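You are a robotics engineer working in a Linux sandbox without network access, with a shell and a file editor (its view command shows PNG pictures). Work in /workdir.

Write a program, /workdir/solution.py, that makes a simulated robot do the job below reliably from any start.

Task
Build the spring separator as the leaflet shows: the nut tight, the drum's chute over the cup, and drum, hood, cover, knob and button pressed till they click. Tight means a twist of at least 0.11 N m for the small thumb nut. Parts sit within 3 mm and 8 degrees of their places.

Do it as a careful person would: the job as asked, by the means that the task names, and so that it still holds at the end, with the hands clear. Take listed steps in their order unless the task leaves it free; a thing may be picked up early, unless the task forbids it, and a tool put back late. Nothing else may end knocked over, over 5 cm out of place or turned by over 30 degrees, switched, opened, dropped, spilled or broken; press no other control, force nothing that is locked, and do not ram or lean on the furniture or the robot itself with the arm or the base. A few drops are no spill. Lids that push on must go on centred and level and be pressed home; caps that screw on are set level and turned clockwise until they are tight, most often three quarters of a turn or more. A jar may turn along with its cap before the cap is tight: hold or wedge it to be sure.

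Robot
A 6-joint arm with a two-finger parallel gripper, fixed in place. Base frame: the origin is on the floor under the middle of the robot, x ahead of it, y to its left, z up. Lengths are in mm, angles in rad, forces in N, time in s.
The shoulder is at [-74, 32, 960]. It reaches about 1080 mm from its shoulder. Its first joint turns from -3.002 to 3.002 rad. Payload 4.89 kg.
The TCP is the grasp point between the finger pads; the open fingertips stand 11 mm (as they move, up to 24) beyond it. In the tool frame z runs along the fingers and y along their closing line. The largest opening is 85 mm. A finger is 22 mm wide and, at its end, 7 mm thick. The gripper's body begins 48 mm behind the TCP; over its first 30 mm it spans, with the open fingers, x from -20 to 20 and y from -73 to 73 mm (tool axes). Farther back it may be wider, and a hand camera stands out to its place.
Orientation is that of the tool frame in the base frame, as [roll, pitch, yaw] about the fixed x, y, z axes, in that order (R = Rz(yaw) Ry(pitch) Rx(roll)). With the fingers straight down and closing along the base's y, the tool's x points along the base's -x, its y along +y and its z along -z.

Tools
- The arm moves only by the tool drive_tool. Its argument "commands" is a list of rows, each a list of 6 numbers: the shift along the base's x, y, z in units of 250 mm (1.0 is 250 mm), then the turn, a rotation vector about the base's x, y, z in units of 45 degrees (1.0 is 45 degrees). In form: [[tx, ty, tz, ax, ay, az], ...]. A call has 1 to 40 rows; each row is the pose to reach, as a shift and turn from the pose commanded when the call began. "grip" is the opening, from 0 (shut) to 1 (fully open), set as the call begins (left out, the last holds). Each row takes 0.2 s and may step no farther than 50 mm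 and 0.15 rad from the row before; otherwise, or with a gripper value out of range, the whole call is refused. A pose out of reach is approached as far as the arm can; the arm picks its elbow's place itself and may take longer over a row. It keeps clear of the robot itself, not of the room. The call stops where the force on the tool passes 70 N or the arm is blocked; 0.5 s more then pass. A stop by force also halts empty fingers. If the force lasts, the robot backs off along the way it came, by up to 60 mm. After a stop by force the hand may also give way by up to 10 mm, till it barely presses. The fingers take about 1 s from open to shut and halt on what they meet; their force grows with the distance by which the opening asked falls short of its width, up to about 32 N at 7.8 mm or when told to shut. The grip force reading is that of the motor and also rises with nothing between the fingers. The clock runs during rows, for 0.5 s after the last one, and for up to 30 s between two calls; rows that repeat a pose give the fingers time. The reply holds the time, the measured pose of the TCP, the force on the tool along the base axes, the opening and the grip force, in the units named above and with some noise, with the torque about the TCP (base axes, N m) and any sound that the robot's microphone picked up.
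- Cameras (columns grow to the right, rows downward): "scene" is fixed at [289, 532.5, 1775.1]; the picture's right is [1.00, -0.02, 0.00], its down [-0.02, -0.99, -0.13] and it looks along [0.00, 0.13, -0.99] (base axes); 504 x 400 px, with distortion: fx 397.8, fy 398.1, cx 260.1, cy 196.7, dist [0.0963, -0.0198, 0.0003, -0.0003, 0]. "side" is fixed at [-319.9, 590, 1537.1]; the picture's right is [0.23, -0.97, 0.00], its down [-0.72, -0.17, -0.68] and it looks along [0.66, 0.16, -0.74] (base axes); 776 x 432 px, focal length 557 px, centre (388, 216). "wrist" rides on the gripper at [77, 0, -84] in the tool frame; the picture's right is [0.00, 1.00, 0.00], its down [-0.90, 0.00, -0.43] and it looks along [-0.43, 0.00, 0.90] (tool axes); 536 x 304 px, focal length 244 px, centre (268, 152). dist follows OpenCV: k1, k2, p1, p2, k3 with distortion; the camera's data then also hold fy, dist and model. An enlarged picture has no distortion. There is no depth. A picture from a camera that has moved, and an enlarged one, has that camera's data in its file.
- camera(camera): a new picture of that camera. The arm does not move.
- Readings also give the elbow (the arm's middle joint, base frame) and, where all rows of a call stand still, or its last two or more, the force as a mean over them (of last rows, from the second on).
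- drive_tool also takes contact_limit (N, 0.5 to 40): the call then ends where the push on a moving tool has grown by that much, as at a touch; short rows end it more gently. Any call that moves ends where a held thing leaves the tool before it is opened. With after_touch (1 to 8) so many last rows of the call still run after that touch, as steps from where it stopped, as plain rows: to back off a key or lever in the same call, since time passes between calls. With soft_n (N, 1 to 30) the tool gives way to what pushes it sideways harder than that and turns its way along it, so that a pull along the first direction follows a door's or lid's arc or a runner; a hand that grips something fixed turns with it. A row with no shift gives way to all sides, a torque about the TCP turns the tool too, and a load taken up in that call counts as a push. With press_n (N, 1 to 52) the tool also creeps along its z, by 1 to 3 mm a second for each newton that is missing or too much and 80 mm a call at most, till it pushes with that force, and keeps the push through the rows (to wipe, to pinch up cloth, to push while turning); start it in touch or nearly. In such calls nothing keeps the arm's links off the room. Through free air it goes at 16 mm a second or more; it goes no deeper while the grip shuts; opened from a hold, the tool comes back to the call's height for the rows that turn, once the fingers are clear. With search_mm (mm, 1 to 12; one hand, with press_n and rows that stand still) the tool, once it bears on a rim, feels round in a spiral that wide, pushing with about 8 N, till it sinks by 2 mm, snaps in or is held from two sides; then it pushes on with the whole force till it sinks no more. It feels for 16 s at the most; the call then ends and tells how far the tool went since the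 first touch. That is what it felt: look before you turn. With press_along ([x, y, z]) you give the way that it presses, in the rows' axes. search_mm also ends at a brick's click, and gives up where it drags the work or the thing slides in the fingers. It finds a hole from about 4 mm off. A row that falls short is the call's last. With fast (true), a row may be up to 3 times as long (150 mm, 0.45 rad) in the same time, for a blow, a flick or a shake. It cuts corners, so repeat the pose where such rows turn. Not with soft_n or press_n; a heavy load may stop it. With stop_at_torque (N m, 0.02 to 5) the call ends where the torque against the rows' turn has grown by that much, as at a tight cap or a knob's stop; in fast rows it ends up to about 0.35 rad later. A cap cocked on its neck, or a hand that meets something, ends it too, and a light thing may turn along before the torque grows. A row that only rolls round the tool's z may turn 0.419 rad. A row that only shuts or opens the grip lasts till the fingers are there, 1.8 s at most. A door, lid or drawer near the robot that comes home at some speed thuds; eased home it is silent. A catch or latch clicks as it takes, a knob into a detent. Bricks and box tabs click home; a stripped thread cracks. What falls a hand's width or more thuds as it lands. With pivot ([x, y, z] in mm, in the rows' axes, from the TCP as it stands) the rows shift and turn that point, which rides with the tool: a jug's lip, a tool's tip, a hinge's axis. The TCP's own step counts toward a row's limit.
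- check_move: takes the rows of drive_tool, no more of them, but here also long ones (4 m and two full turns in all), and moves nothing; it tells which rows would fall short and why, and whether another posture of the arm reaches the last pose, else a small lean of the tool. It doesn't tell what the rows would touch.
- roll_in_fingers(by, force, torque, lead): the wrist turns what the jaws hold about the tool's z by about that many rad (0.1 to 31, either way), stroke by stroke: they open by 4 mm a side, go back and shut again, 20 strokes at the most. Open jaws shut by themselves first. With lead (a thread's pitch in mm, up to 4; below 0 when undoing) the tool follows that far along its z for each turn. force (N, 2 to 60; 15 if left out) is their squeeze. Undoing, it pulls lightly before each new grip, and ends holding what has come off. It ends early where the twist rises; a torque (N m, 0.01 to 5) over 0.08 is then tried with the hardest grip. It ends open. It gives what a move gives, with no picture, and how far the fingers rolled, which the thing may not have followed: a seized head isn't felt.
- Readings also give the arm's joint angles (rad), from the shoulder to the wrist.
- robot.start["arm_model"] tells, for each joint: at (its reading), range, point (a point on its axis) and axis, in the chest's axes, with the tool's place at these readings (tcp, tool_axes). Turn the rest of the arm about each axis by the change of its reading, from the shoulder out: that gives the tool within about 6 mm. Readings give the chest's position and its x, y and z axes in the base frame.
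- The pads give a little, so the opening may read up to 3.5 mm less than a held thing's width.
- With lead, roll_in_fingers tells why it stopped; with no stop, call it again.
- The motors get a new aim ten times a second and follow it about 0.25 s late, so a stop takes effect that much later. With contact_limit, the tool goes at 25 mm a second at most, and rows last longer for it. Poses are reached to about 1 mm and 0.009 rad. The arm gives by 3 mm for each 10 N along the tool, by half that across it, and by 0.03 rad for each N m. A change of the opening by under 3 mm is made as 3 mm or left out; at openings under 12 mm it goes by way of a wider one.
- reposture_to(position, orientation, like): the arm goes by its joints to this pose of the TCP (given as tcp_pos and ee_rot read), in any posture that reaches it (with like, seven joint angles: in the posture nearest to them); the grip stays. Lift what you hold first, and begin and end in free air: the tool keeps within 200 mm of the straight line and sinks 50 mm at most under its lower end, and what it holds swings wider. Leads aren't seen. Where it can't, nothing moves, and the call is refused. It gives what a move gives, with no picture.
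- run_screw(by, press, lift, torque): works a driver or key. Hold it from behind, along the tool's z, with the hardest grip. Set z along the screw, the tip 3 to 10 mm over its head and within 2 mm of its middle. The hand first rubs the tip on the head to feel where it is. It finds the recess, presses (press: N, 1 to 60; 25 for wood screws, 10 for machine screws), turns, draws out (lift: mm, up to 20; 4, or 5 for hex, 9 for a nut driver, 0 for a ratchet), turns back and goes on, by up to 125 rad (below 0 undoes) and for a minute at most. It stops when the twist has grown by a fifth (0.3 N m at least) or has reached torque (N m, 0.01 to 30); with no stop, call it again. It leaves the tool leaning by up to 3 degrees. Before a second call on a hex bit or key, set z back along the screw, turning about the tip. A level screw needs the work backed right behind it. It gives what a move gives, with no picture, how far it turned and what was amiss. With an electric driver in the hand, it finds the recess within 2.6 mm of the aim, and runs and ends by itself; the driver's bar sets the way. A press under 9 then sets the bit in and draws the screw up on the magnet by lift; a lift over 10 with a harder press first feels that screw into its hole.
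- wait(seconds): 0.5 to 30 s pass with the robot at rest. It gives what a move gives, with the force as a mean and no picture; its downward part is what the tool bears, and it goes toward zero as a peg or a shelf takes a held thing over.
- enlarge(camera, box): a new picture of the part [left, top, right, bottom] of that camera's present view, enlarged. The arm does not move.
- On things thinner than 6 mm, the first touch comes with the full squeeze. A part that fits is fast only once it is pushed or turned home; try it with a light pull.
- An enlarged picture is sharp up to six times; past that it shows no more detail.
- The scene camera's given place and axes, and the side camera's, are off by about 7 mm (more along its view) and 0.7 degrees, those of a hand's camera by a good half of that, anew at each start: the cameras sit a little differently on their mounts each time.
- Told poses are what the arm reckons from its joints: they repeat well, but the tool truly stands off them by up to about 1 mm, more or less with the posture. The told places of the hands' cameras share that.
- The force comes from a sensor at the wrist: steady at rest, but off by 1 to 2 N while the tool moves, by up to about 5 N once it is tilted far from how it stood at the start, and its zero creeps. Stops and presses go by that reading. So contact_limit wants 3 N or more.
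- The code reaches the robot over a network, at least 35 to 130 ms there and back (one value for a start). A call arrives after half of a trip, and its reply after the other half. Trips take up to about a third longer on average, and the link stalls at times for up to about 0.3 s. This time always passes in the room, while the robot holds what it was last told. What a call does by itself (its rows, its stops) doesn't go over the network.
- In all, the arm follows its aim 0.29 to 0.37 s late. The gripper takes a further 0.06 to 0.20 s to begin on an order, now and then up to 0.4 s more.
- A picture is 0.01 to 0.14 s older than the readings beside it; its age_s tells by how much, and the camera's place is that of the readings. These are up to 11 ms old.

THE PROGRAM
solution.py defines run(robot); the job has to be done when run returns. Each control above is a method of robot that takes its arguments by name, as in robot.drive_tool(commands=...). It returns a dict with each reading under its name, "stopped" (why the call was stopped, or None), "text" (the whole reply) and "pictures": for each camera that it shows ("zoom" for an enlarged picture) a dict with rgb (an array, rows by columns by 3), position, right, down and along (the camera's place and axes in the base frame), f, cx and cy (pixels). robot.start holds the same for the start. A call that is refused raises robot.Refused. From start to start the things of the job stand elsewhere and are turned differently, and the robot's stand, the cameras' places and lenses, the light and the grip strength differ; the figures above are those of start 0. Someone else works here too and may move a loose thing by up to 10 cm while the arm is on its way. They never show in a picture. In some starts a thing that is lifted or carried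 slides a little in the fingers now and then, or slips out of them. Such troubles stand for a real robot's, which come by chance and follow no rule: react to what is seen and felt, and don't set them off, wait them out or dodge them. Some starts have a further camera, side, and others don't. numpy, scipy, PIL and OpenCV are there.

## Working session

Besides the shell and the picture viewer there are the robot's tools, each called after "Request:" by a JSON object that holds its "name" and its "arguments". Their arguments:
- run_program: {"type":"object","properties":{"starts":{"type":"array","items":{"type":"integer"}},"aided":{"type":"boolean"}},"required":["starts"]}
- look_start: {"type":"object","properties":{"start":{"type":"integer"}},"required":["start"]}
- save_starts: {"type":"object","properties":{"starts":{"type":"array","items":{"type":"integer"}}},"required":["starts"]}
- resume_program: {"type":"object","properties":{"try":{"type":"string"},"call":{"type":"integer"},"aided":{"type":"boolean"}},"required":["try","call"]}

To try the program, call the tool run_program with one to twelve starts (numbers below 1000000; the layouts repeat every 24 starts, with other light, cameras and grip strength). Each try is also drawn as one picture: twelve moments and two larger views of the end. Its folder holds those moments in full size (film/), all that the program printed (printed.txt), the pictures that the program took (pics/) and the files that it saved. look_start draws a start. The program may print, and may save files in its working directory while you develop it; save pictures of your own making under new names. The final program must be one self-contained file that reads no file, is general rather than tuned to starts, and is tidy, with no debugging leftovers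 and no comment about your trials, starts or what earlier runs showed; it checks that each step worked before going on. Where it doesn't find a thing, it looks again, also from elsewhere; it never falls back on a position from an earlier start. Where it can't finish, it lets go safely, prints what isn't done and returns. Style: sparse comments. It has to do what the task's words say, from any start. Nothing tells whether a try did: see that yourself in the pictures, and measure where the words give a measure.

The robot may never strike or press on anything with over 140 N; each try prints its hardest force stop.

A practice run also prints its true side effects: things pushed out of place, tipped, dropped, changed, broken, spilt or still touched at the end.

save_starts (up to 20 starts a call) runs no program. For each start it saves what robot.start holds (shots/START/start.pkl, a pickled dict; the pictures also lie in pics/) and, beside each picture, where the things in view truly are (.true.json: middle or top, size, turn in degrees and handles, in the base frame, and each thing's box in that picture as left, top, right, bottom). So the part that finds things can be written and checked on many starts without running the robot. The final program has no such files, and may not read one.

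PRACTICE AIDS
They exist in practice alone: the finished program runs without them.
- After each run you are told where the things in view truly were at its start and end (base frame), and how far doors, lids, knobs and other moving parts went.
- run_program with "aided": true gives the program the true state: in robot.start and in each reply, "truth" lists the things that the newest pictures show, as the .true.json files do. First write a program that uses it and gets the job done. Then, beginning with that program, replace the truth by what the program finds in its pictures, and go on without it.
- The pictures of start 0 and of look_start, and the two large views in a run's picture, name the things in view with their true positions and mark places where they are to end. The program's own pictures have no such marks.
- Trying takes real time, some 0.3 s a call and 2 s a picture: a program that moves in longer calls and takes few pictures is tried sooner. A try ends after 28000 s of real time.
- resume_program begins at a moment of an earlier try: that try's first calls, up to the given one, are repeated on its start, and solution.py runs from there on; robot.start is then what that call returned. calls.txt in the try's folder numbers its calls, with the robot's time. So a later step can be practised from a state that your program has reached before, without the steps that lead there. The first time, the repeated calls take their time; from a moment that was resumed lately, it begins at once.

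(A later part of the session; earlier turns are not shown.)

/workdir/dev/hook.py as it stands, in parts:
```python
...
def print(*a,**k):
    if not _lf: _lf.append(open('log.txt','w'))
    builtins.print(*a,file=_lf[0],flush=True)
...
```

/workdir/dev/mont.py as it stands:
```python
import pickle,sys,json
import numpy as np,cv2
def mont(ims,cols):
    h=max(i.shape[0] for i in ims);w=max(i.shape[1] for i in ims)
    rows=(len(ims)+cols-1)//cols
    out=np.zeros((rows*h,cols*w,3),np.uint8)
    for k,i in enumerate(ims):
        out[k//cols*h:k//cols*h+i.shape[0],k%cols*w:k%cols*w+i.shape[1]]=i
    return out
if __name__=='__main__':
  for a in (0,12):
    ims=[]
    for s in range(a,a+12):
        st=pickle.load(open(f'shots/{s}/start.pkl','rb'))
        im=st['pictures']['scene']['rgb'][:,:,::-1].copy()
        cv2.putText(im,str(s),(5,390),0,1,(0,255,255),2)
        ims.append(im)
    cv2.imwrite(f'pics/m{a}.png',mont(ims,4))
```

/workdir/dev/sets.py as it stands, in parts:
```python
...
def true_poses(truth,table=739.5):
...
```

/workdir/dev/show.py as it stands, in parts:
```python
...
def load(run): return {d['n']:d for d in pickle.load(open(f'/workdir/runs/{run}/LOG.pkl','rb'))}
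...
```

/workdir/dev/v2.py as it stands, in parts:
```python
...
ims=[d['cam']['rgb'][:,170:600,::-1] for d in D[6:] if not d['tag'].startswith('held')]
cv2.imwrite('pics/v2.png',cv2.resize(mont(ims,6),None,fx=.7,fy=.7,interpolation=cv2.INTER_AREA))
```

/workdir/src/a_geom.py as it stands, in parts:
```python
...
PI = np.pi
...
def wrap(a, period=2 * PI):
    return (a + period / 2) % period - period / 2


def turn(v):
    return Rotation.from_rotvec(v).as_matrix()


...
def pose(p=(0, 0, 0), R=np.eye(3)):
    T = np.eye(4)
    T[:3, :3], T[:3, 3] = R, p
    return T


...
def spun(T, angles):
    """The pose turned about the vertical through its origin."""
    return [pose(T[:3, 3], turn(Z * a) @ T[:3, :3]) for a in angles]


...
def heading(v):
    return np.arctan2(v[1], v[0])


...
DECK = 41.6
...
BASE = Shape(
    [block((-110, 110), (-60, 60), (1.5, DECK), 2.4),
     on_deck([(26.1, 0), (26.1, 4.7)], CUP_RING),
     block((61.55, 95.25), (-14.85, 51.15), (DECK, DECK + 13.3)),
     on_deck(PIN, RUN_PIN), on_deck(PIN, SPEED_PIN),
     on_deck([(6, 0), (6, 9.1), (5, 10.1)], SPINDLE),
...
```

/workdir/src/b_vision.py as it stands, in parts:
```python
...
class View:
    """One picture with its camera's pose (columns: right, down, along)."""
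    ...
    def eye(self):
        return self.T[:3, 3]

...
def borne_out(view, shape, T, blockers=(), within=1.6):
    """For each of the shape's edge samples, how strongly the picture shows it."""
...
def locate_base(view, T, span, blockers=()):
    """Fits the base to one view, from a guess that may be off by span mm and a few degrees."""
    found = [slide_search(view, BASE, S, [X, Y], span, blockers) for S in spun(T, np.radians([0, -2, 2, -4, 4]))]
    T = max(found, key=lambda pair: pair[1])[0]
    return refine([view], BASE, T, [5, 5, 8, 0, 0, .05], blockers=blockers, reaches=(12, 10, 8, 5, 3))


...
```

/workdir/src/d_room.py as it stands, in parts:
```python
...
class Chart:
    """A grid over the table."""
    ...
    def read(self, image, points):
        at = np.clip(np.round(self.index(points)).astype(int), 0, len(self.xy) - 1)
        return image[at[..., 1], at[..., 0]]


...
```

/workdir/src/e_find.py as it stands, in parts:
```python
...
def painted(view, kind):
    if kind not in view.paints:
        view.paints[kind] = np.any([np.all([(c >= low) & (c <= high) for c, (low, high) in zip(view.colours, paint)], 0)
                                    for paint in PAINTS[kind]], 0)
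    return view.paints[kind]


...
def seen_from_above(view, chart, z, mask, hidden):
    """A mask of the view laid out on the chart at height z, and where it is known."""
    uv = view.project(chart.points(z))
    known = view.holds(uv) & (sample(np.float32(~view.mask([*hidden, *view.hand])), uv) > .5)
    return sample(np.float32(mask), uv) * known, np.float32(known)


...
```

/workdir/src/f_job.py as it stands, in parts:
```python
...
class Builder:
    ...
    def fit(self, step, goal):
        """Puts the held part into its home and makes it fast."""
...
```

```bash
cd /workdir && for f in dev/hook.py dev/aided.py dev/e4.py dev/lib.py dev/sets.py dev/t_find.py dev/show.py dev/stat.py dev/sh.sh; do echo "#### $f"; cat $f; done; ls runs | tail -30
```

```text
#### dev/hook.py


# ---- development hooks
import pickle, time, traceback
np.set_printoptions(precision=2, suppress=True, linewidth=200)
LOG=[]; NCALL=[0]
import builtins,sys
_lf=[]
def print(*a,**k):
    if not _lf: _lf.append(open('log.txt','w'))
    builtins.print(*a,file=_lf[0],flush=True)
def tell(*a): print(*a);builtins.print(*a)

STD=('time','tcp_pos','ee_rot','contact_force','moment','gripper_width','grip_force','joint angles','elbow','chest position','chest axes',"joints allow a turn about the tool's z of",'mean force')
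class Spy:
    def __init__(s,robot): s._r=robot;s.start=robot.start;s.Refused=robot.Refused;s.truth=robot.start.get('truth')
    def __getattr__(s,k):
        f=getattr(s._r,k)
        def g(**kw):
            NCALL[0]+=1
            r=f(**kw)
            if r.get('truth'): s.truth=r['truth']
            if 'tcp_pos' in r:
                ex=[l[:230] for l in r['text'].split('\n') if l.split(':')[0] not in STD and not l.startswith('stops so far')]
                o={a:(round(b,2) if isinstance(b,float) else b) for a,b in kw.items() if a!='commands'}
                print('  #%d %s t=%.0f'%(NCALL[0],k[:5],r['time']),len(kw.get('commands',[])),o,r['tcp_pos'],'F',r['contact_force'],'M',r['moment'],'w',r['gripper_width'],r['grip_force'],*ex)
            return r
        return g
_look=Arm.look
def look(self,*a,**k):
    v=_look(self,*a,**k);v.n=NCALL[0]
    v.rec=dict(n=v.n,rgb=v.rgb,f=v.f,c=v.centre,T=v.T.copy(),told=v.told,tool=getattr(v,'tool',None),w=getattr(v,'width',None),fits=[],truth=self.robot.truth,who=[f.name for f in traceback.extract_stack()][-5:-1])
    LOG.append(v.rec);return v
Arm.look=look
def shname(sh): return next((k for k,s in SHAPES.items() if s is sh),'base' if sh is BASE else '?')
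_support=support
def support(view,shape,T,blockers=(),within=1.5):
    s=_support(view,shape,T,blockers,within)
    if hasattr(view,'rec') and view.rec['who'][-1] not in QUIET:
        view.rec['fits'].append((shname(shape),T,list(blockers),s));view.rec['T']=view.T.copy()
        print('  @%d %s %s support %.2f'%(view.n,view.rec['who'][-1],shname(shape),s),T[:3,3],'yaw %.1f tilt %.1f'%(np.degrees(heading(T[:3,0])),np.degrees(angle(T[:3,2],Z))))
    return s
QUIET=('survey','search','photos')
def traced(name,fmt):
    f=getattr(Builder,name)
    def g(self,*a,**k):
        t=time.process_time();r=f(self,*a,**k);print(name,fmt(self,a,r),'cpu %.1f'%(time.process_time()-t));return r
    setattr(Builder,name,g)
def lean(T): return round(float(np.degrees(angle(T[:3,2],-Z))))
traced('next_move',lambda s,a,r:(a[0].name,r[0],round(float(r[1][0]),1))+(() if r[1][1] is None else (r[1][1].width,'lean',lean(r[1][2]@r[1][1].T),lean(r[1][3]@r[1][1].T),'q6',s.kin.joints(np.array([r[1][2]@r[1][1].T,r[1][3]@r[1][1].T]))[0][:,5],r[1][3][:2,3])))
_ch=Builder.check_hold
def check_hold(self,*a,**k):
    h=self.held[1];r=_ch(self,*a,**k);g=self.held[1]
    print('hold',self.held[0].name,'shift',g[:3,3]-h[:3,3],'turn',np.degrees(Rotation.from_matrix(g[:3,:3]@h[:3,:3].T).as_rotvec()));return r
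Builder.check_hold=check_hold
traced('lower',lambda s,a,r:(a[0].name,r,np.round(s.offset(a[1]),2)))
traced('press_home',lambda s,a,r:(a[0].name,r,s.arm.sounds))
traced('confirm',lambda s,a,r:(a[0].name,r,s.room.built[a[0].name][:3,3]-a[0].home[:3,3]))
#### dev/aided.py
NAMES={'floor disc':'disc','rotor':'rotor','catch cup':'cup','baffle ring':'ring','hopper':'hopper','battery':'battery','small thumb nut':'nut','separator drum':'drum','drum hood':'hood','battery cover':'cover','speed knob':'knob','run button':'button'}
def survey(self):
    room=self.room;self.arm.look(camera='scene');T=self.arm.robot.truth;room.table=room.table or 740.
    bat=[n for n in('rear battery','front battery') if n not in room.built]
    for t in T:
        c=np.array(t['centre']);yaw=np.radians(t['yaw'])
        if t['name']=='separator base': room.base=pose(np.r_[c[:2],room.table],turn(Z*(yaw+(PI if abs(t['yaw']+91)<3 else 0))))
    for t in T:
        c=np.array(t['centre']);yaw=np.radians(t['yaw']);k=NAMES.get(t['name'])
        if not k or c[2]>780: continue
        if k=='battery': k=bat.pop(0)
        if k in room.built: continue
        R=turn(Z*yaw)
        if t['tilt']>45: R=self.lying(k,yaw)
        P=pose(c-R@[11.6*(k=='drum'),0,shape_of(k).height/2]+Z*(room.table-740),R)
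        room.loose[k]=P
    room.chart=Chart(room.base[:3,3],500,4);room.clutter=np.full(room.chart.xy.shape[:2],200.,np.float32)
    m=np.zeros(room.clutter.shape,np.uint8)
    if not hasattr(self,'hull'): self.hull=np.array([P[:3,3] for P in room.loose.values()])
    cv2.fillConvexPoly(m,cv2.convexHull(np.int32(room.chart.index(self.hull))),1);room.margin=cv2.distanceTransform(m,cv2.DIST_L2,5)*4+np.where(m,35,0)
def lying(self,k,yaw):
    if k=='drum': return turn(Z*yaw)@turn(Y*np.radians(22.5))@turn(X*PI/2*DRUMSIGN)
    return turn(Z*(yaw+COVERFLIP))@turn(Y*PI/2)
Builder.survey=survey;Builder.lying=lying
Builder.search=lambda s,step:s.survey()
Builder.find_base=lambda s:s.survey()
#### dev/e4.py
DRUMSIGN=1;COVERFLIP=PI
def run(robot):
    b=Builder(Spy(robot));t0=time.time()
    try:
        b.survey();photos(b);b.calibrate();wristphotos(b);print('mount',b.arm.mount[:3,3],b.room.base[:3,3])
        for step in STEPS:
            for k in range(3):
                try:
                    b.build(step);break
                except Trouble as e:
                    tell('TROUBLE',NCALL[0],step.name,e)
                    if isinstance(e,Lost): b.held=None
                    if b.held: raise
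                    b.room.loose.pop(step.name,None);b.arm.go(b.within_reach(shifted(b.arm.aim,Z*60)))
        b.travel(b.within_reach(shifted(b.arm.aim,Z*100)))
    except Exception: tell(traceback.format_exc()[-500:])
    tell('real %.0f s'%(time.time()-t0))
    pickle.dump(LOG,open('LOG.pkl','wb'))
def photos(b):
    arm,room=b.arm,b.room
    out=heading(room.base[:3,3]-b.kin.origin)
    side=-np.sign(wrap(heading(arm.lens['scene'].eye-b.kin.origin)-out)+1e-6)
    a=out+side*.87
    try: b.travel(pose(np.r_[(b.kin.origin+level(a)*470)[:2],room.table+300],tool_axes(a+PI)),grip=1.)
    except Trouble as e: tell('park',e)
    arm.look(camera='scene')
    lens=arm.lens['scene'];ax=[unit(lens.T[:3,k]*[1,1,0]) for k in (0,1)]
    for i in (-1,0,1):
        for j in (-1,0,1):
            c=room.base[:3,3]+ax[0]*i*270+ax[1]*j*250
            arm.look([c+ax[0]*u*180+ax[1]*v*160 for u in (-1,1) for v in (-1,1)],camera='scene',margin=1.)
def wristphotos(b):
    arm,room=b.arm,b.room
    out=heading(room.base[:3,3]-b.kin.origin)
    for k in (-1,1):
        c=room.base[:3,3]+level(out+PI/2)*k*140
        b.travel(b.within_reach(pose(c-level(out)*40+Z*290,tool_axes(out+PI))),grip=1.)
        arm.look()
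        arm.look([c+level(out+PI/2)*u*170+level(out)*v*170 for u in (-1,1) for v in (-1,1)],margin=1.)
_follow=Arm.follow
def follow(self,poses,**o):
    r=_follow(self,poses,**o)
    if 'press_n' not in o and traceback.extract_stack()[-3].name=='lower':
        d=self.tool[:3,3]-poses[-1][:3,3];u=unit((self.tool[:3,3]-self.kin.origin)*[1,1,0])
        print('   miss rad/tan/z',np.array([d@u,d@np.cross(Z,u),d[2]]),'rot',spin_between(poses[-1],self.tool)*1000)
    return r
Arm.follow=follow
#### dev/lib.py
import pickle,sys,glob,json
sys.path.insert(0,'/workdir/dev')
from mont import mont
for _f in sorted(glob.glob('/workdir/src/*.py')): exec(compile(open(_f).read(),_f,'exec'))
np.set_printoptions(precision=2,suppress=True,linewidth=200)
def mkview(d,mount=None):
    T=d['tool']@(Arm.MOUNT if mount is None else mount) if d.get('tool') is not None and (mount is not None or 'T' not in d) else d['T']
    v=View(dict(rgb=d['rgb'],f=d['f'],cx=d['c'][0]+.5,cy=d['c'][1]+.5,position=T[:3,3],right=T[:3,0],down=T[:3,1],along=T[:3,2]))
    if d.get('tool') is not None:
        v.tool=d['tool'];v.width=d['w'];v.hand=[apply(v.tool,s(d['w'],k)) for s in (pad,finger_back) for k in (-1,1)]
    return v
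def draw(v,items,s=1,txt=None):
    im=cv2.resize(v.rgb[:,:,::-1],None,fx=s,fy=s,interpolation=cv2.INTER_CUBIC)
    for it in items:
        p,n=outline(v,*it)
        if len(p)==0: continue
        o,f=find_edges(v,p,n,4)
        for u,a,b in zip(v.project(p),o,f):
            x,y=int((u[0]+.5)*s),int((u[1]+.5)*s)
            im[y:y+1+(s>1),x:x+1+(s>1)]=(0,255,255) if b>.7 and abs(a)<1.5 else (255,0,255)
    if txt: cv2.putText(im,txt,(4,16),0,.5,(255,255,255),1)
    return im
def calib(views,B,rounds=(25,15,8,5,3,2,2)):
    mount=Arm.MOUNT.copy()
    for reach in rounds:
        A=np.diag(1/np.array([4,4,4,.008,.008,.008,20,20,20,.001,.001,.1])**2);b=np.zeros(12)
        d=inverse(Arm.MOUNT)@mount;b[:3]=-d[:3,3]/16;b[3:6]=-Rotation.from_matrix(d[:3,:3]).as_rotvec()/.008**2
        for v in views:
            v.T=v.tool@mount;R=v.T[:3,:3]
            p,g,o,w=edge_terms(v,BASE,B,(),reach)
            J=np.c_[-g@R,-np.cross(p-v.eye,g)@R,g,np.cross(p-B[:3,3],g)];w=w*.15
            A+=J.T@(J*w[:,None]);b+=J.T@(o*w)
        s=np.linalg.solve(A,b);mount=mount@pose(s[:3],turn(s[3:6]));B=pose(B[:3,3]+s[6:9],turn(s[9:]*Z)@B[:3,:3])
    for v in views:v.T=v.tool@mount
    return mount,B
def fitgeo(sets,make,G,reaches=(10,6,4,3,2),sig=1.5):
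    """sets: list of (views,T0,dof mask, per-view shift); make(**G)->Shape"""
    from scipy.optimize import least_squares
    from scipy.spatial import cKDTree
    names=list(G);n=len(names);nv=sum(len(s[0]) for s in sets)
    x0=np.r_[list(G.values()),np.zeros(6*len(sets)+3*nv)];x=x0.copy()
    def items(x):
        sh=make(**dict(zip(names,x)));k=n+6*len(sets)
        for i,(V,T,mask) in enumerate(sets):
            d=x[n+6*i:n+6*i+6]*mask;Ti=pose(T[:3,3]+d[:3],turn(Z*d[5]*.03)@T[:3,:3]@turn(np.r_[0,d[4],d[3]]*.03))
            for v in V:
                yield v,sh,shifted(Ti,x[k:k+3]);k+=3
    pri=np.r_[np.full(n,1/sig),np.full(6*len(sets),.05),np.full(3*nv,1/.5)]
    for reach in reaches:
        Q=[]
        for v,sh,T in items(x):
            p,nr=outline(v,sh,T);o,f=find_edges(v,p,nr,reach);Q.append(((v.project(p)+nr*o[:,None])[f],v.project(p)[f],nr[f]))
        def res(x):
            out=[]
            for (v,sh,T),(q,u0,n0) in zip(items(x),Q):
                p,nr=outline(v,sh,T,step=2);u=v.project(p);i=cKDTree(np.c_[u,nr*15]).query(np.c_[u0,n0*15])[1]
                out.append(((q-u[i])*nr[i]).sum(1))
            return np.concatenate(out)
        r0=res(x);J=np.stack([(res(x+e*.1)-r0)/.1 for e in np.eye(len(x))],1);J=np.clip(J,-60,60)
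        w=.3/(1+(r0/max(reach/3,.6))**2)
        x=x-np.linalg.solve(J.T@(J*w[:,None])+np.diag(pri**2),J.T@(r0*w)+pri**2*(x-x0))
    return {a:round(float(b),2) for a,b in zip(names,x)},list(items(x)),float(np.median(abs(res(x))))
#### dev/sets.py
exec(open('/workdir/dev/lib.py').read())
NAMES={'floor disc':'disc','rotor':'rotor','catch cup':'cup','baffle ring':'ring','hopper':'hopper','battery':'battery','small thumb nut':'nut','separator drum':'drum','drum hood':'hood','battery cover':'cover','speed knob':'knob','run button':'button'}
def true_poses(truth,table=739.5):
    out=[];base=None
    for t in truth:
        c=np.array(t['centre']);yaw=np.radians(t['yaw']);k=NAMES.get(t['name'])
        if t['name']=='separator base': base=pose(np.r_[c[:2],table],turn(Z*yaw))
        if not k: continue
        R=turn(Z*yaw)
        if t['tilt']>45: R=turn(Z*yaw)@turn(Y*np.radians(22.5))@turn(X*PI/2) if k=='drum' else turn(Z*(yaw+PI))@turn(Y*PI/2)
        out.append((k,pose(c-R@[11.6*(k=='drum'),0,SHAPES[k].height/2]+Z*(table-740),R)))
    return base,out
if __name__=='__main__':
    S={}
    for run in sorted(glob.glob('/workdir/runs/01[34]_*')):
        L=pickle.load(open(run+'/LOG.pkl','rb'))
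        P=[d for d in L if d['who'][-1]=='photos'];W=[d for d in L if d['who'][-1]=='wristphotos']
        if len(P)<10: continue
        S[run.split('/')[-1]]=dict(scene=P,wrist=W,first=L[0])
    pickle.dump(S,open('/workdir/dev/sets.pkl','wb'));print(list(S))
    ims=[]
    for k in list(S)[::3]:
        base,parts=true_poses(S[k]['scene'][0]['truth'])
        ch=Chart(base[:3,3],450,1.3);pts=ch.points(745.);im=np.zeros(pts.shape,np.uint8);best=np.full(pts.shape[:2],-1e9)
        for d in S[k]['scene'][1:]:
            v=mkview(d);uv=v.project(pts);m=np.minimum(uv,v.size-uv).min(-1);sel=(m>0)&(m>best);best[sel]=m[sel];im[sel]=sample(v.rgb,uv)[sel]
        ims.append(im[::-1,:,::-1].copy());print(k,v.scale(base[:3,3]),v.size)
    cv2.imwrite('/workdir/pics/v.png',mont(ims,3))
#### dev/t_find.py
exec(open('/workdir/dev/sets.py').read().split("\nif __name")[0])
import time
from multiprocessing import Pool
S=pickle.load(open('/workdir/dev/sets.pkl','rb'))
def one(k):
    cv2.setNumThreads(1)
    s=S[k];t0=time.time()
    base,parts=true_poses(s['scene'][0]['truth'])
    V=[mkview(d) for d in s['scene'][1:]]
    B=locate_base(V[4],base,30);C=base@inverse(B)
    for v in V: v.T=C@v.T
    ch=Chart(base[:3,3],400,2.5);out=k+'\n  '
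    for kind in list(PAINTS)[1:]:
        F=sightings(V,kind,ch,739.5,BASE.at(base));sh=SHAPES[kind]
        tr=[T for n,T in parts if n==kind];used=set();txt=''
        for T in tr:
            m=[(i,f) for i,f in enumerate(F) if np.linalg.norm((apply(f[1],sh.middle)-apply(T,sh.middle))[:2])<14]
            used|={i for i,f in m}
            if not m: txt+=' MISS';continue
            f=m[0][1];e=np.linalg.norm((apply(f[1],sh.middle)-apply(T,sh.middle))[:2]);a=np.degrees(angle(f[1][:3,2],T[:3,2]))
            txt+=' %.2f'%f[0]+(' e%.0f'%e if e>4 else '')+(' A%.0f'%a if a>8 else '')
        fa=[f for i,f in enumerate(F) if i not in used]
        if fa and fa[0][0]>.35:
            p=apply(fa[0][1],sh.middle)[:2];n,T=min(parts,key=lambda x:np.linalg.norm(apply(x[1],SHAPES[x[0]].middle)[:2]-p))
            txt+='/%.2f'%fa[0][0]+(n[:3] if np.linalg.norm(apply(T,SHAPES[n].middle)[:2]-p)<40 else '@%d'%np.linalg.norm(p-base[:2,3]))
        out+=kind[:3]+txt+'; '
    return out+'%.0fs'%(time.time()-t0)
with Pool(2) as p:
    for o in p.imap(one,sys.argv[1:] or list(S)): print(o)
#### dev/show.py
exec(open('/workdir/dev/lib.py').read())
import functools
@functools.cache
def load(run): return {d['n']:d for d in pickle.load(open(f'/workdir/runs/{run}/LOG.pkl','rb'))}
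def show(items,cols=3,s=1,plain=False):
    ims=[]
    for run,n in items:
        d=load(run)[n];v=mkview(d)
        best={f[0]:f for f in sorted(d['fits'],key=lambda f:f[3])}
        ims.append(draw(v,[] if plain else [(BASE if k=='base' else SHAPES[k],f[1],f[2]) for k,f in best.items() if k!='?'],s,f"{run[-7:]} {n} {d['who'][-1]} "+' '.join('%.2f'%f[3] for f in best.values())))
    cv2.imwrite('/workdir/pics/v.png',mont(ims,cols))
if __name__=='__main__':
    a=sys.argv[1:];s=2 if 'x' in a else 1;items=[]
    for w in a:
        if '_' in w: run=w
        elif w.isdigit(): items.append((run,int(w)))
    show(items,3 if s==1 else 2,s,'p' in a)
#### dev/stat.py
import sys,re,glob
for r in sys.argv[1:]:
  for f in sorted(glob.glob(f'/workdir/runs/{r}/log.txt')):
    out=[]
    for l in open(f):
        l=l.strip()
        if l.startswith('lower') and 'False' in l: out.append('L:'+re.sub(r"np\.|array|[()' ]|False_?,| cpu.*",'',l[6:]))
        if l.startswith('confirm') and 'False' in l: out.append('C:'+l.split("'")[1])
        if l.startswith('TROUBLE'): out.append(l[8:70])
        if l.startswith('hold'):
            v=[float(x) for x in re.findall(r'-?\d+\.\d*',l)]
            if max(map(abs,v[:3]))>1.2 or max(map(abs,v[3:]))>2: out.append('H:'+re.sub(' +',' ',l[5:]))
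        m=re.match(r'@(\d+) (\w+) (\w+) support ([\d.]+)',l)
        if m and float(m[4])<.65 and m[2]!='check_hold': out.append('@%s %s %s %s'%(m[1],m[2][:7],m[3],m[4]))
        if 'heard' in l and 'snap' not in l: out.append(l[:6]+l[l.index('heard'):][:40])
    print(f.split('/')[-2],'; '.join(out))
#### dev/sh.sh
#!/bin/bash
# compact view of a printed log
sed -e 's/the force on the tool changed by as much as was asked; the commanded pose now lies on the row.s line, as far along as the tool got/TOUCH/' -e 's/ M \[[^]]*\]//' -e "s/'press_along': \[0.0, 0.0, -1.0\]//" -e 's/array//g' -e "s/contact_limit/cl/" -e 's/ drive / /' -e 's/ {}//' "$1"
009_start5
009_start8
010_start0
011_start0
012_start0
012_start5
013_start1
013_start10
013_start11
013_start12
013_start13
013_start2
013_start3
013_start4
013_start6
013_start7
013_start8
013_start9
014_start1
014_start12
014_start13
014_start14
014_start15
014_start16
014_start17
014_start3
014_start6
014_start7
015_start15
015_start3
```

View /workdir/start0/pics/000_scene.png

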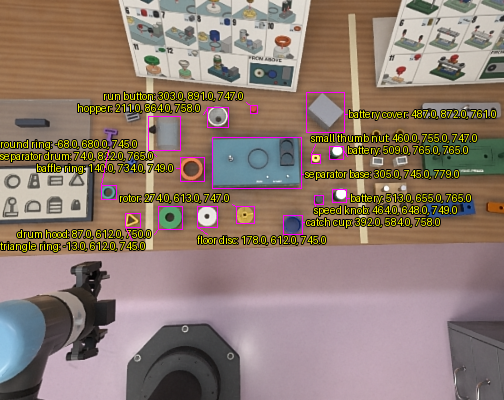

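View /workdir/start0/pics/000_side.png

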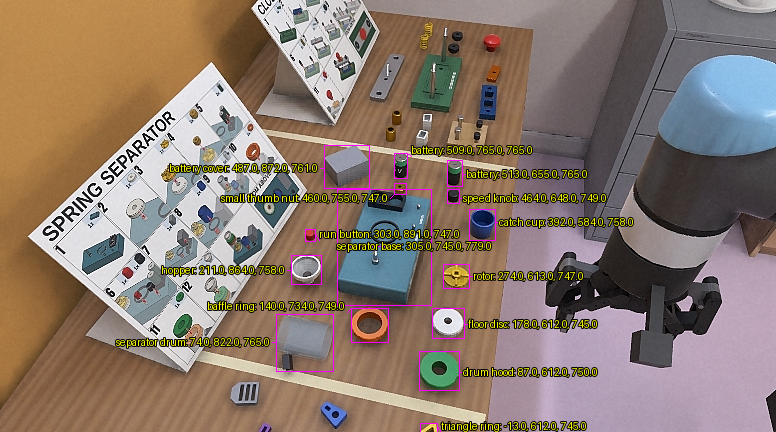

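```bash
cd /workdir && ls shots/0 shots/0/pics && python - <<'E'
import cv2,sys
sys.path.insert(0,'dev')
from mont import mont
ims=[]
import pickle
for i in range(24):
    s=pickle.load(open(f'shots/{i}/start.pkl','rb'))
    im=s['pictures']['scene']['rgb'][:,:,::-1].copy()
    cv2.putText(im,str(i),(4,20),0,.7,(255,255,255),2)
    ims.append(cv2.resize(im,(480,360)))
    print(i,s['pictures']['scene']['rgb'].shape,list(s['pictures']),[round(x) for x in s['pictures']['scene']['position']],round(s['pictures']['scene']['f']),s['tcp_pos'])
cv2.imwrite('pics/v.png',mont(ims[:12],4));cv2.imwrite('pics/v2.png',mont(ims[12:],4))
E
```

```text
shots/0:
pics
start.pkl

shots/0/pics:
000_scene.json
000_scene.png
000_scene.true.json
000_side.json
000_side.png
000_side.true.json
000_wrist.json
000_wrist.png
000_wrist.true.json
0 (400, 504, 3) ['scene', 'wrist', 'side'] [289, 532, 1775] 398 [28.1, 440.4, 1033.1]
1 (400, 504, 3) ['scene', 'wrist', 'side'] [432, 489, 1829] 428 [584.3, 253.8, 1032.0]
2 (400, 504, 3) ['scene', 'wrist', 'side'] [288, 439, 1683] 492 [444.2, 349.6, 1036.4]
3 (400, 504, 3) ['scene', 'wrist', 'side'] [394, 457, 1728] 362 [302.5, 376.2, 1026.4]
4 (400, 504, 3) ['scene', 'wrist', 'side'] [67, 397, 1812] 395 [561.4, 260.3, 1057.3]
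5 (400, 504, 3) ['scene', 'wrist', 'side'] [358, 184, 1782] 428 [600.5, -62.9, 1029.3]
6 (400, 504, 3) ['scene', 'wrist', 'side'] [399, 247, 1692] 534 [599.2, 120.5, 1071.1]
7 (400, 504, 3) ['scene', 'wrist', 'side'] [267, 598, 1791] 301 [-67.6, 430.6, 1025.1]
8 (400, 504, 3) ['scene', 'wrist', 'side'] [156, 547, 1758] 459 [-116.9, 483.9, 1014.4]
9 (400, 504, 3) ['scene', 'wrist', 'side'] [-91, 449, 1783] 450 [226.7, 533.7, 1085.4]
10 (400, 504, 3) ['scene', 'wrist', 'side'] [186, 569, 1745] 426 [427.5, 396.5, 1096.4]
11 (400, 504, 3) ['scene', 'wrist', 'side'] [177, 457, 1755] 434 [-7.7, 460.1, 1044.8]
12 (400, 504, 3) ['scene', 'wrist', 'side'] [372, 187, 1706] 534 [557.4, 127.5, 1039.4]
13 (400, 504, 3) ['scene', 'wrist', 'side'] [246, 451, 1738] 503 [301.5, 463.5, 1001.6]
14 (400, 504, 3) ['scene', 'wrist', 'side'] [-5, 503, 1686] 438 [265.8, 394.9, 1033.3]
15 (400, 504, 3) ['scene', 'wrist', 'side'] [478, -10, 1722] 400 [424.2, -181.8, 1030.8]
16 (400, 504, 3) ['scene', 'wrist', 'side'] [114, -484, 1726] 481 [53.3, -575.8, 1071.0]
17 (400, 504, 3) ['scene', 'wrist', 'side'] [396, 276, 1780] 493 [554.7, -81.2, 1075.7]
18 (400, 504, 3) ['scene', 'wrist', 'side'] [360, 322, 1708] 398 [143.3, 517.0, 1016.2]
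19 (400, 504, 3) ['scene', 'wrist', 'side'] [120, 773, 1703] 485 [340.3, 545.9, 1088.7]
20 (400, 504, 3) ['scene', 'wrist', 'side'] [37, 518, 1728] 420 [503.2, 331.1, 1019.6]
21 (400, 504, 3) ['scene', 'wrist', 'side'] [192, 597, 1806] 435 [138.7, 412.5, 1014.0]
22 (400, 504, 3) ['scene', 'wrist', 'side'] [635, 376, 1761] 369 [532.6, 284.8, 1016.3]
23 (400, 504, 3) ['scene', 'wrist', 'side'] [89, 602, 1708] 476 [361.2, 446.7, 1082.8]
```

View /workdir/pics/v.png

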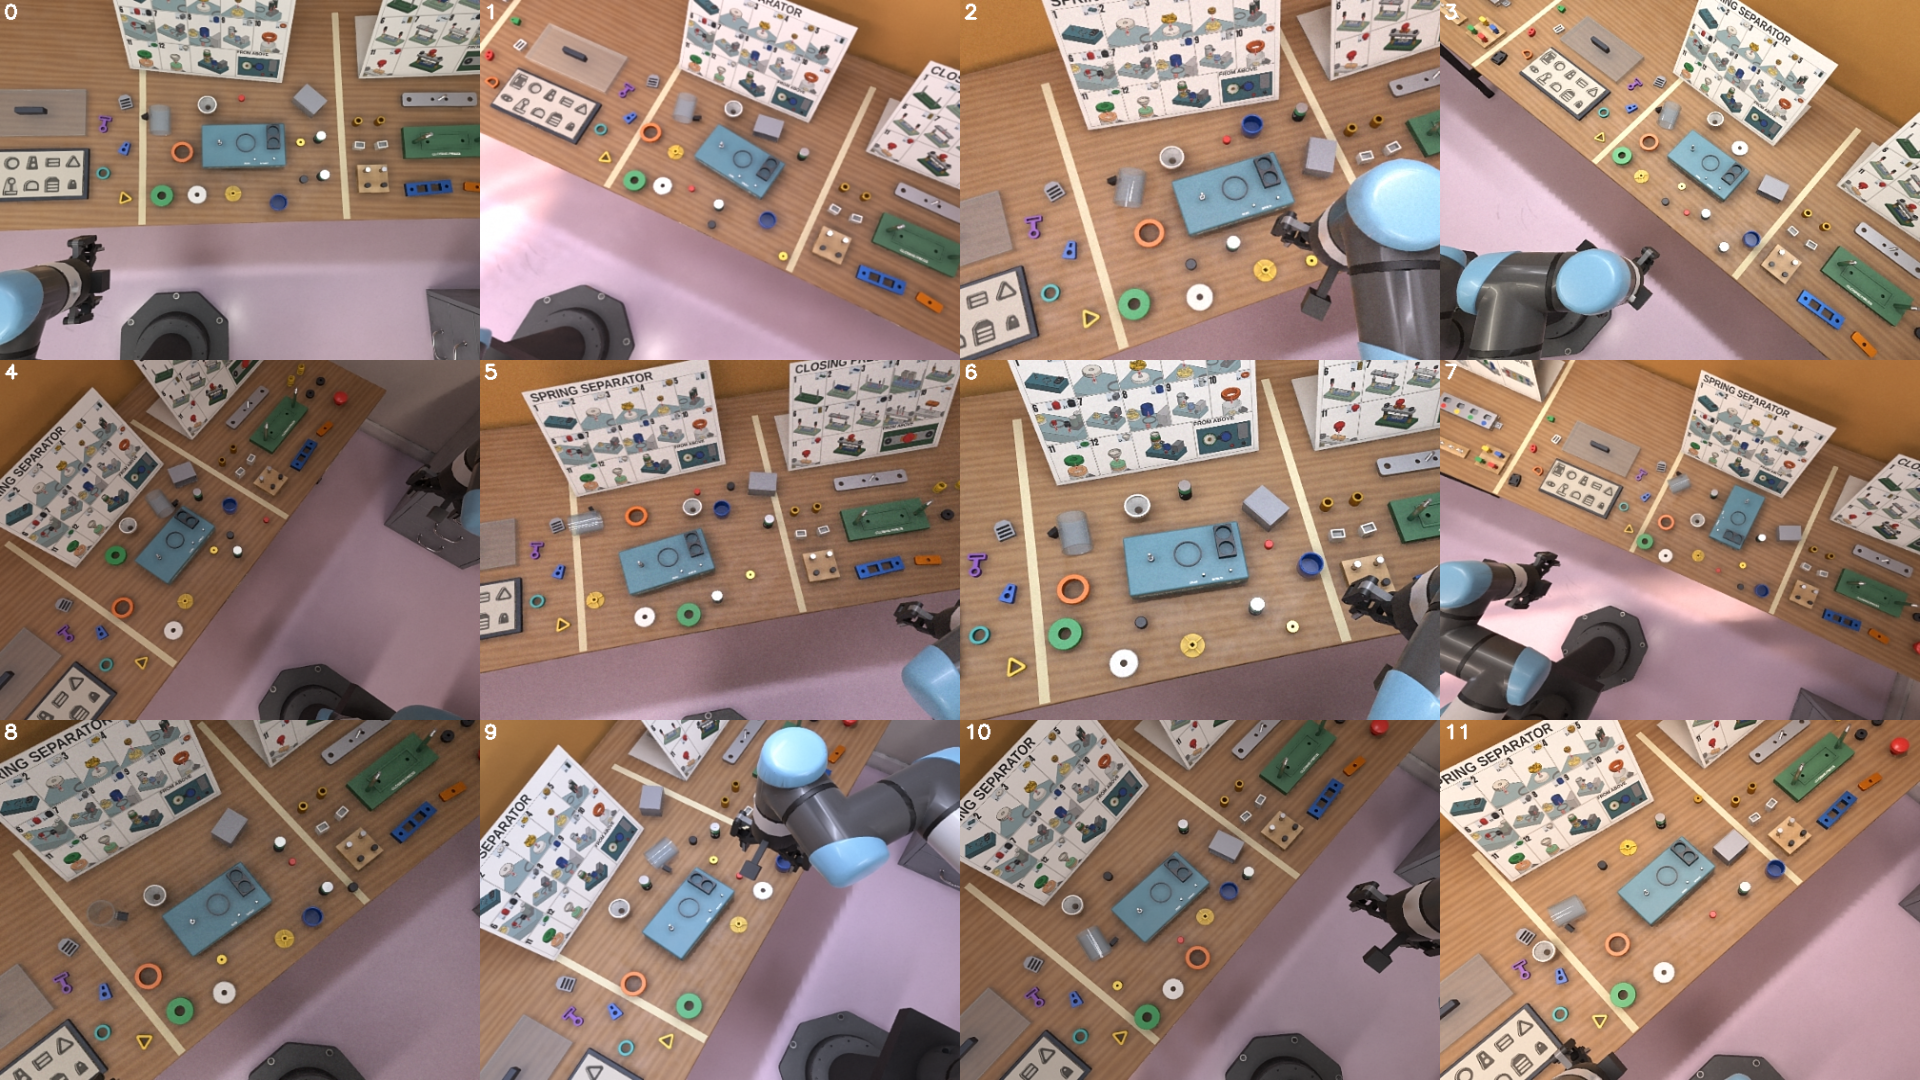

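View /workdir/pics/v2.png

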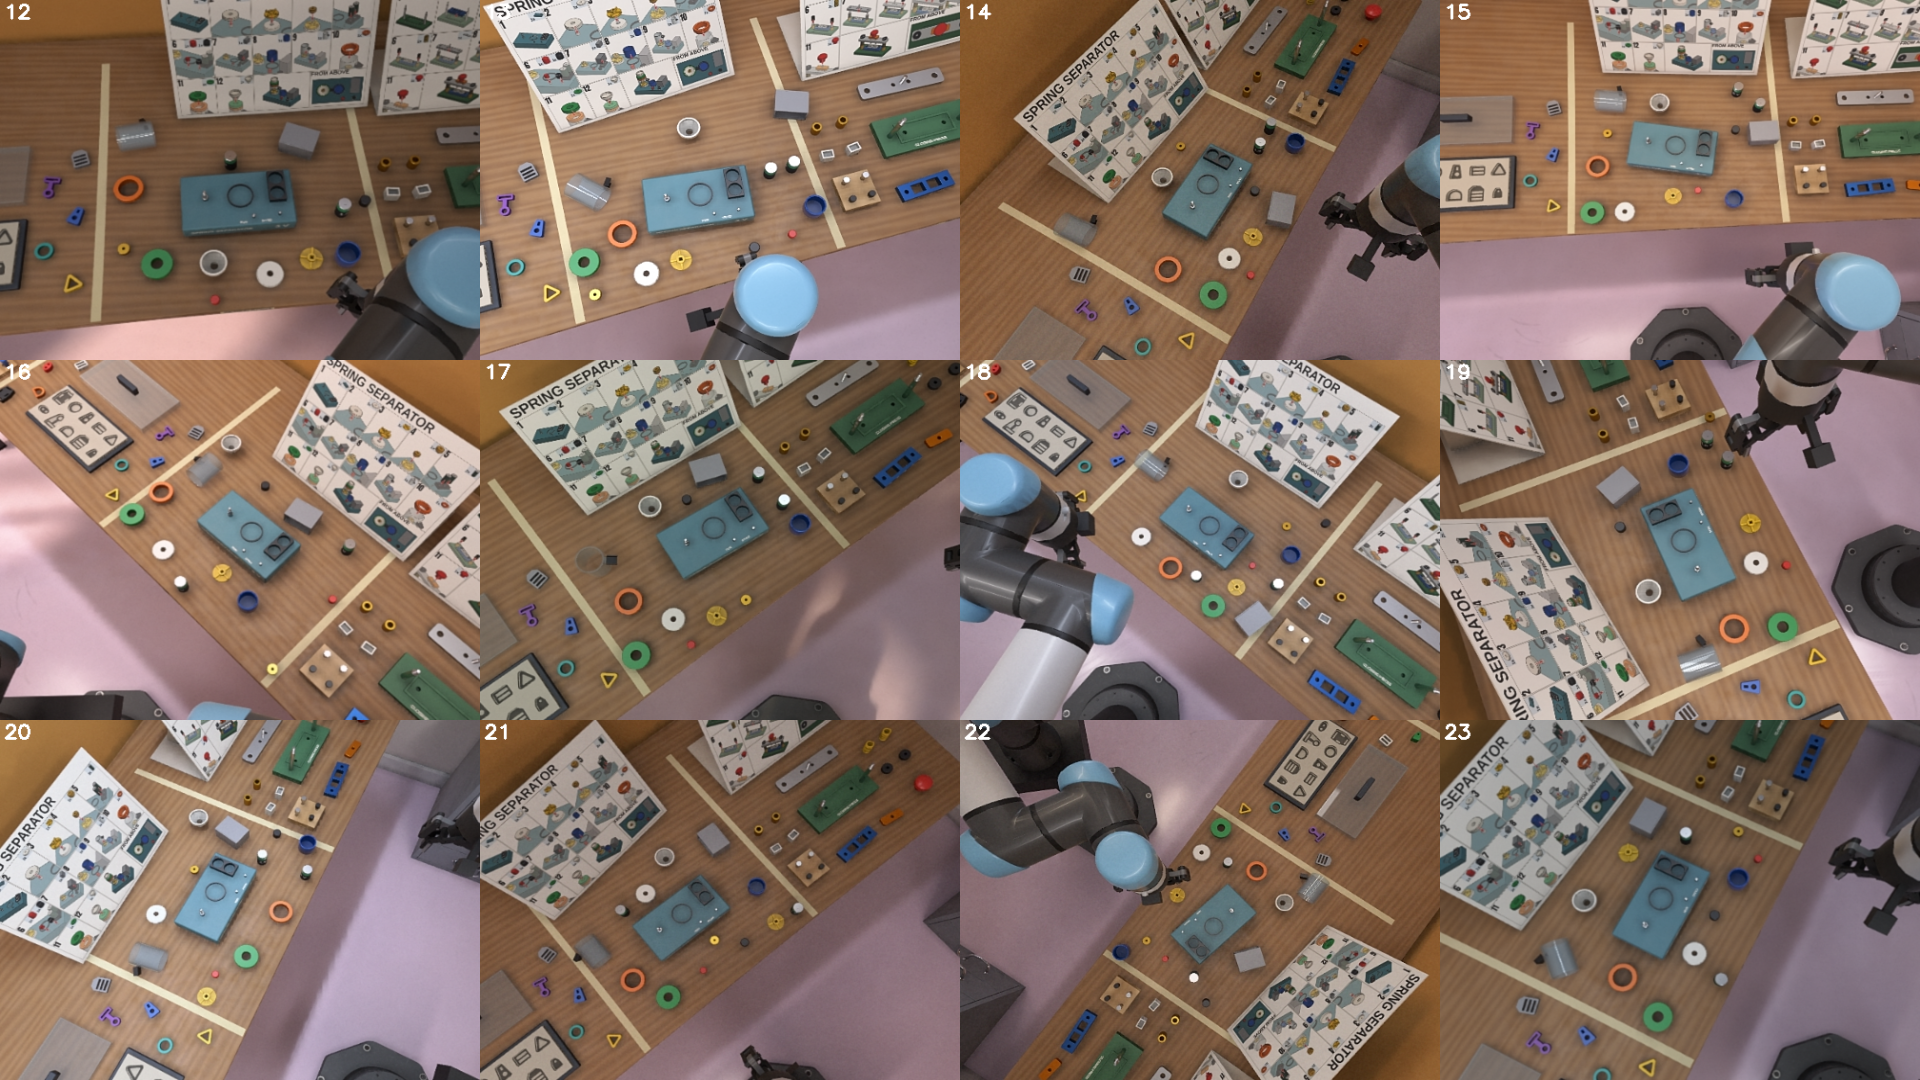

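```bash
cd /workdir && cat >> src/e_find.py <<'E'


def base_patch(view, floor, hidden):
    """How well a patch of the base's paint and size is seen, and its pose up to a half turn."""
    ahead = view.T[:3, 2]
    chart = Chart(view.eye + ahead * (floor - view.eye[2]) / ahead[2], .8 * (view.eye[2] - floor) + 150, 6)
    paint, known = seen_from_above(view, chart, floor + DECK, painted(view, 'base'), hidden)
    cells, found = np.stack(np.mgrid[-27:28, -27:28][::-1], -1) * chart.cell, []
    for a in np.radians(np.arange(0, 180, 5)):
        outside = (abs(cells @ turn(Z * a)[:2, :2]) - [110, 60]).max(-1)
        inner = np.float32(np.clip(.5 - outside / chart.cell, 0, 1))
        worth = cv2.filter2D(paint - .3 * known, -1, inner) - cv2.filter2D(paint, -1, (outside < 24) * (1 - inner))
        where = chart.xy.reshape(-1, 2)[worth.argmax()]
        found.append((worth.max() / inner.sum(), pose(np.r_[where, floor], turn(Z * a))))
    return max(found, key=lambda fit: fit[0])
E
cat > dev/t_base.py <<'E'
exec(open('/workdir/dev/sets.py').read().split("\nif __name")[0])
import time
for i in range(32):
    s=pickle.load(open(f'shots/{i}/start.pkl','rb'));t0=time.time()
    tr=json.load(open(f'shots/{i}/pics/000_scene.true.json'));tr=tr if isinstance(tr,list) else tr.get('things') or list(tr.values())[0]
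    base,_=true_poses(tr)
    out=f'{i} '
    for cam in ('scene','side'):
        v=View(s['pictures'][cam])
        w,T=max((base_patch(v,z,()) for z in range(590,900,30)),key=lambda f:f[0])
        F=[locate_base(v,S,15) for S in spun(T,[0,PI])];sc=[np.clip(borne_out(v,BASE,S,(),1.)/4,0,1).mean() for S in F];S=F[np.argmax(sc)]
        out+=f'{cam} {w:.2f} z{T[2,3]:.0f} {(S[:3,3]-base[:3,3]).round(0)} yaw {np.degrees(wrap(heading(S[:3,0])-heading(base[:3,0]))):.0f} {np.round(sc,2)} | '
    print(out,'%.1fs'%(time.time()-t0))
E
python dev/t_base.py
```

```text
0 scene 0.60 z740 [-22.  10.   2.] yaw -0 [0.74 0.46] | side 0.54 z770 [-16.  -8.  20.] yaw 1 [0.58 0.25] |  9.1s
1 scene 0.63 z740 [-15.   8.  -1.] yaw -1 [0.55 0.87] | side 0.55 z770 [-14. -10.  19.] yaw -0 [0.3  0.62] |  10.6s
2 scene 0.60 z740 [-3. -4.  2.] yaw 0 [0.23 0.77] | side 0.52 z770 [-2. -7. 20.] yaw -1 [0.29 0.87] |  7.3s
3 scene 0.60 z710 [  7.  21. -30.] yaw -1 [0.61 0.28] | side 0.56 z740 [-14. -15.   1.] yaw -0 [0.76 0.35] |  10.9s
4 scene 0.62 z710 [ -2.   9. -26.] yaw 0 [0.76 0.45] | side 0.52 z740 [ 6. -5. -6.] yaw -1 [0.87 0.42] |  8.6s
5 scene 0.59 z710 [  6.   0. -27.] yaw -0 [0.34 0.55] | side 0.57 z770 [-20.   6.  24.] yaw 0 [0.29 0.72] |  10.9s
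6 scene 0.57 z740 [ 2. -6.  2.] yaw -1 [0.2  0.86] | side 0.54 z770 [-27.  -4.  26.] yaw 1 [0.39 0.58] |  9.4s
7 scene 0.62 z740 [17.  6.  1.] yaw 0 [0.49 0.78] | side 0.55 z800 [ 15. -18.  55.] yaw 2 [0.31 0.49] |  11.3s
8 scene 0.61 z740 [-10.   1.   3.] yaw -1 [0.52 0.78] | side 0.56 z740 [-1. -1. -0.] yaw 0 [0.55 0.92] |  9.2s
9 scene 0.58 z740 [-15.   1.  -6.] yaw -1 [0.35 0.7 ] | side 0.55 z830 [-303. -726.   91.] yaw 11 [0.24 0.22] |  10.1s
10 scene 0.61 z710 [-16.   8. -25.] yaw -1 [0.44 0.68] | side 0.52 z770 [-33. -14.  28.] yaw 3 [0.29 0.57] |  7.1s
11 scene 0.59 z740 [16. 13. -1.] yaw 0 [0.7  0.37] | side 0.54 z740 [-3.  2. -3.] yaw -0 [0.96 0.54] |  8.1s
12 scene 0.57 z770 [-12.   1.  19.] yaw -0 [0.43 0.78] | side 0.52 z770 [  6. -20.  20.] yaw -0 [0.26 0.46] |  8.7s
13 scene 0.60 z740 [-1. 14.  0.] yaw -1 [0.25 0.87] | side 0.50 z770 [-35. -26.  25.] yaw 0 [0.29 0.38] |  8.2s
14 scene 0.60 z740 [ -7. -11.  -6.] yaw 0 [0.79 0.26] | side 0.55 z800 [ 24. -32.  58.] yaw -0 [0.5  0.46] |  12.0s
15 scene 0.61 z740 [16. 10.  3.] yaw -0 [0.52 0.85] | side 0.54 z770 [ 6. 19. 29.] yaw 2 [0.39 0.56] |  7.5s
16 scene 0.60 z710 [ 20. -12. -29.] yaw 0 [0.19 0.62] | side 0.59 z740 [-1. -3. -0.] yaw 0 [0.3  0.89] |  10.4s
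17 scene 0.62 z740 [7. 1. 1.] yaw 0 [0.51 0.86] | side 0.53 z830 [-147.   43.   93.] yaw -1 [0.24 0.41] |  9.3s
18 scene 0.62 z740 [ 1. 12. -1.] yaw -2 [0.4  0.69] | side 0.56 z740 [11.  6.  2.] yaw 0 [0.47 0.89] |  9.7s
19 scene 0.61 z740 [ 2. -3.  0.] yaw 0 [0.89 0.49] | side 0.56 z740 [-4.  4.  1.] yaw -1 [0.91 0.52] |  9.4s
20 scene 0.58 z740 [ 9. -7. -5.] yaw -1 [0.64 0.41] | side 0.53 z740 [-22.  -4.  10.] yaw 2 [0.6  0.26] |  9.5s
21 scene 0.62 z710 [-10.  -4. -23.] yaw 1 [0.62 0.43] | side 0.51 z800 [ 57. -42.  61.] yaw -180 [0.5  0.41] |  10.7s
22 scene 0.62 z740 [ 4. -5.  2.] yaw 1 [0.5  0.73] | side 0.54 z770 [-21.  12.  21.] yaw 2 [0.28 0.56] |  8.1s
23 scene 0.60 z710 [ -5.   3. -19.] yaw 0 [0.82 0.41] | side 0.49 z770 [ 17. -10.  22.] yaw -1 [0.38 0.3 ] |  7.3s
24 scene 0.59 z740 [20. -9. -6.] yaw -0 [0.74 0.38] | side 0.56 z740 [-5. -5.  4.] yaw 0 [0.92 0.47] |  10.1s
25 scene 0.60 z740 [ 4. -5.  3.] yaw 0 [0.17 0.87] | side 0.53 z770 [  8. -12.  22.] yaw -1 [0.36 0.72] |  6.9s
26 scene 0.59 z740 [-11.  -6.  -5.] yaw 0 [0.26 0.71] | side 0.54 z710 [ 18. -12. -16.] yaw -1 [0.32 0.63] |  6.7s
27 scene 0.59 z710 [-10.   0. -24.] yaw -0 [0.84 0.19] | side 0.53 z740 [ 4. -0. -1.] yaw -0 [0.91 0.55] |  8.2s
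28 scene 0.58 z710 [ -2.   6. -19.] yaw 0 [0.77 0.28] | side 0.53 z740 [ 6.  3. -5.] yaw -0 [0.87 0.46] |  8.3s
29 scene 0.59 z710 [ -1.   0. -22.] yaw -0 [0.41 0.58] | side 0.55 z770 [  0. -23.  28.] yaw -0 [0.41 0.58] |  12.1s
30 scene 0.60 z710 [  1.  -4. -26.] yaw -0 [0.44 0.72] | side 0.51 z740 [0. 8. 2.] yaw -0 [0.53 0.93] |  7.3s
31 scene 0.59 z740 [ 1. -0. -4.] yaw -0 [0.22 0.7 ] | side 0.55 z800 [ 26. -35.  56.] yaw 180 [0.33 0.3 ] |  9.9s
```

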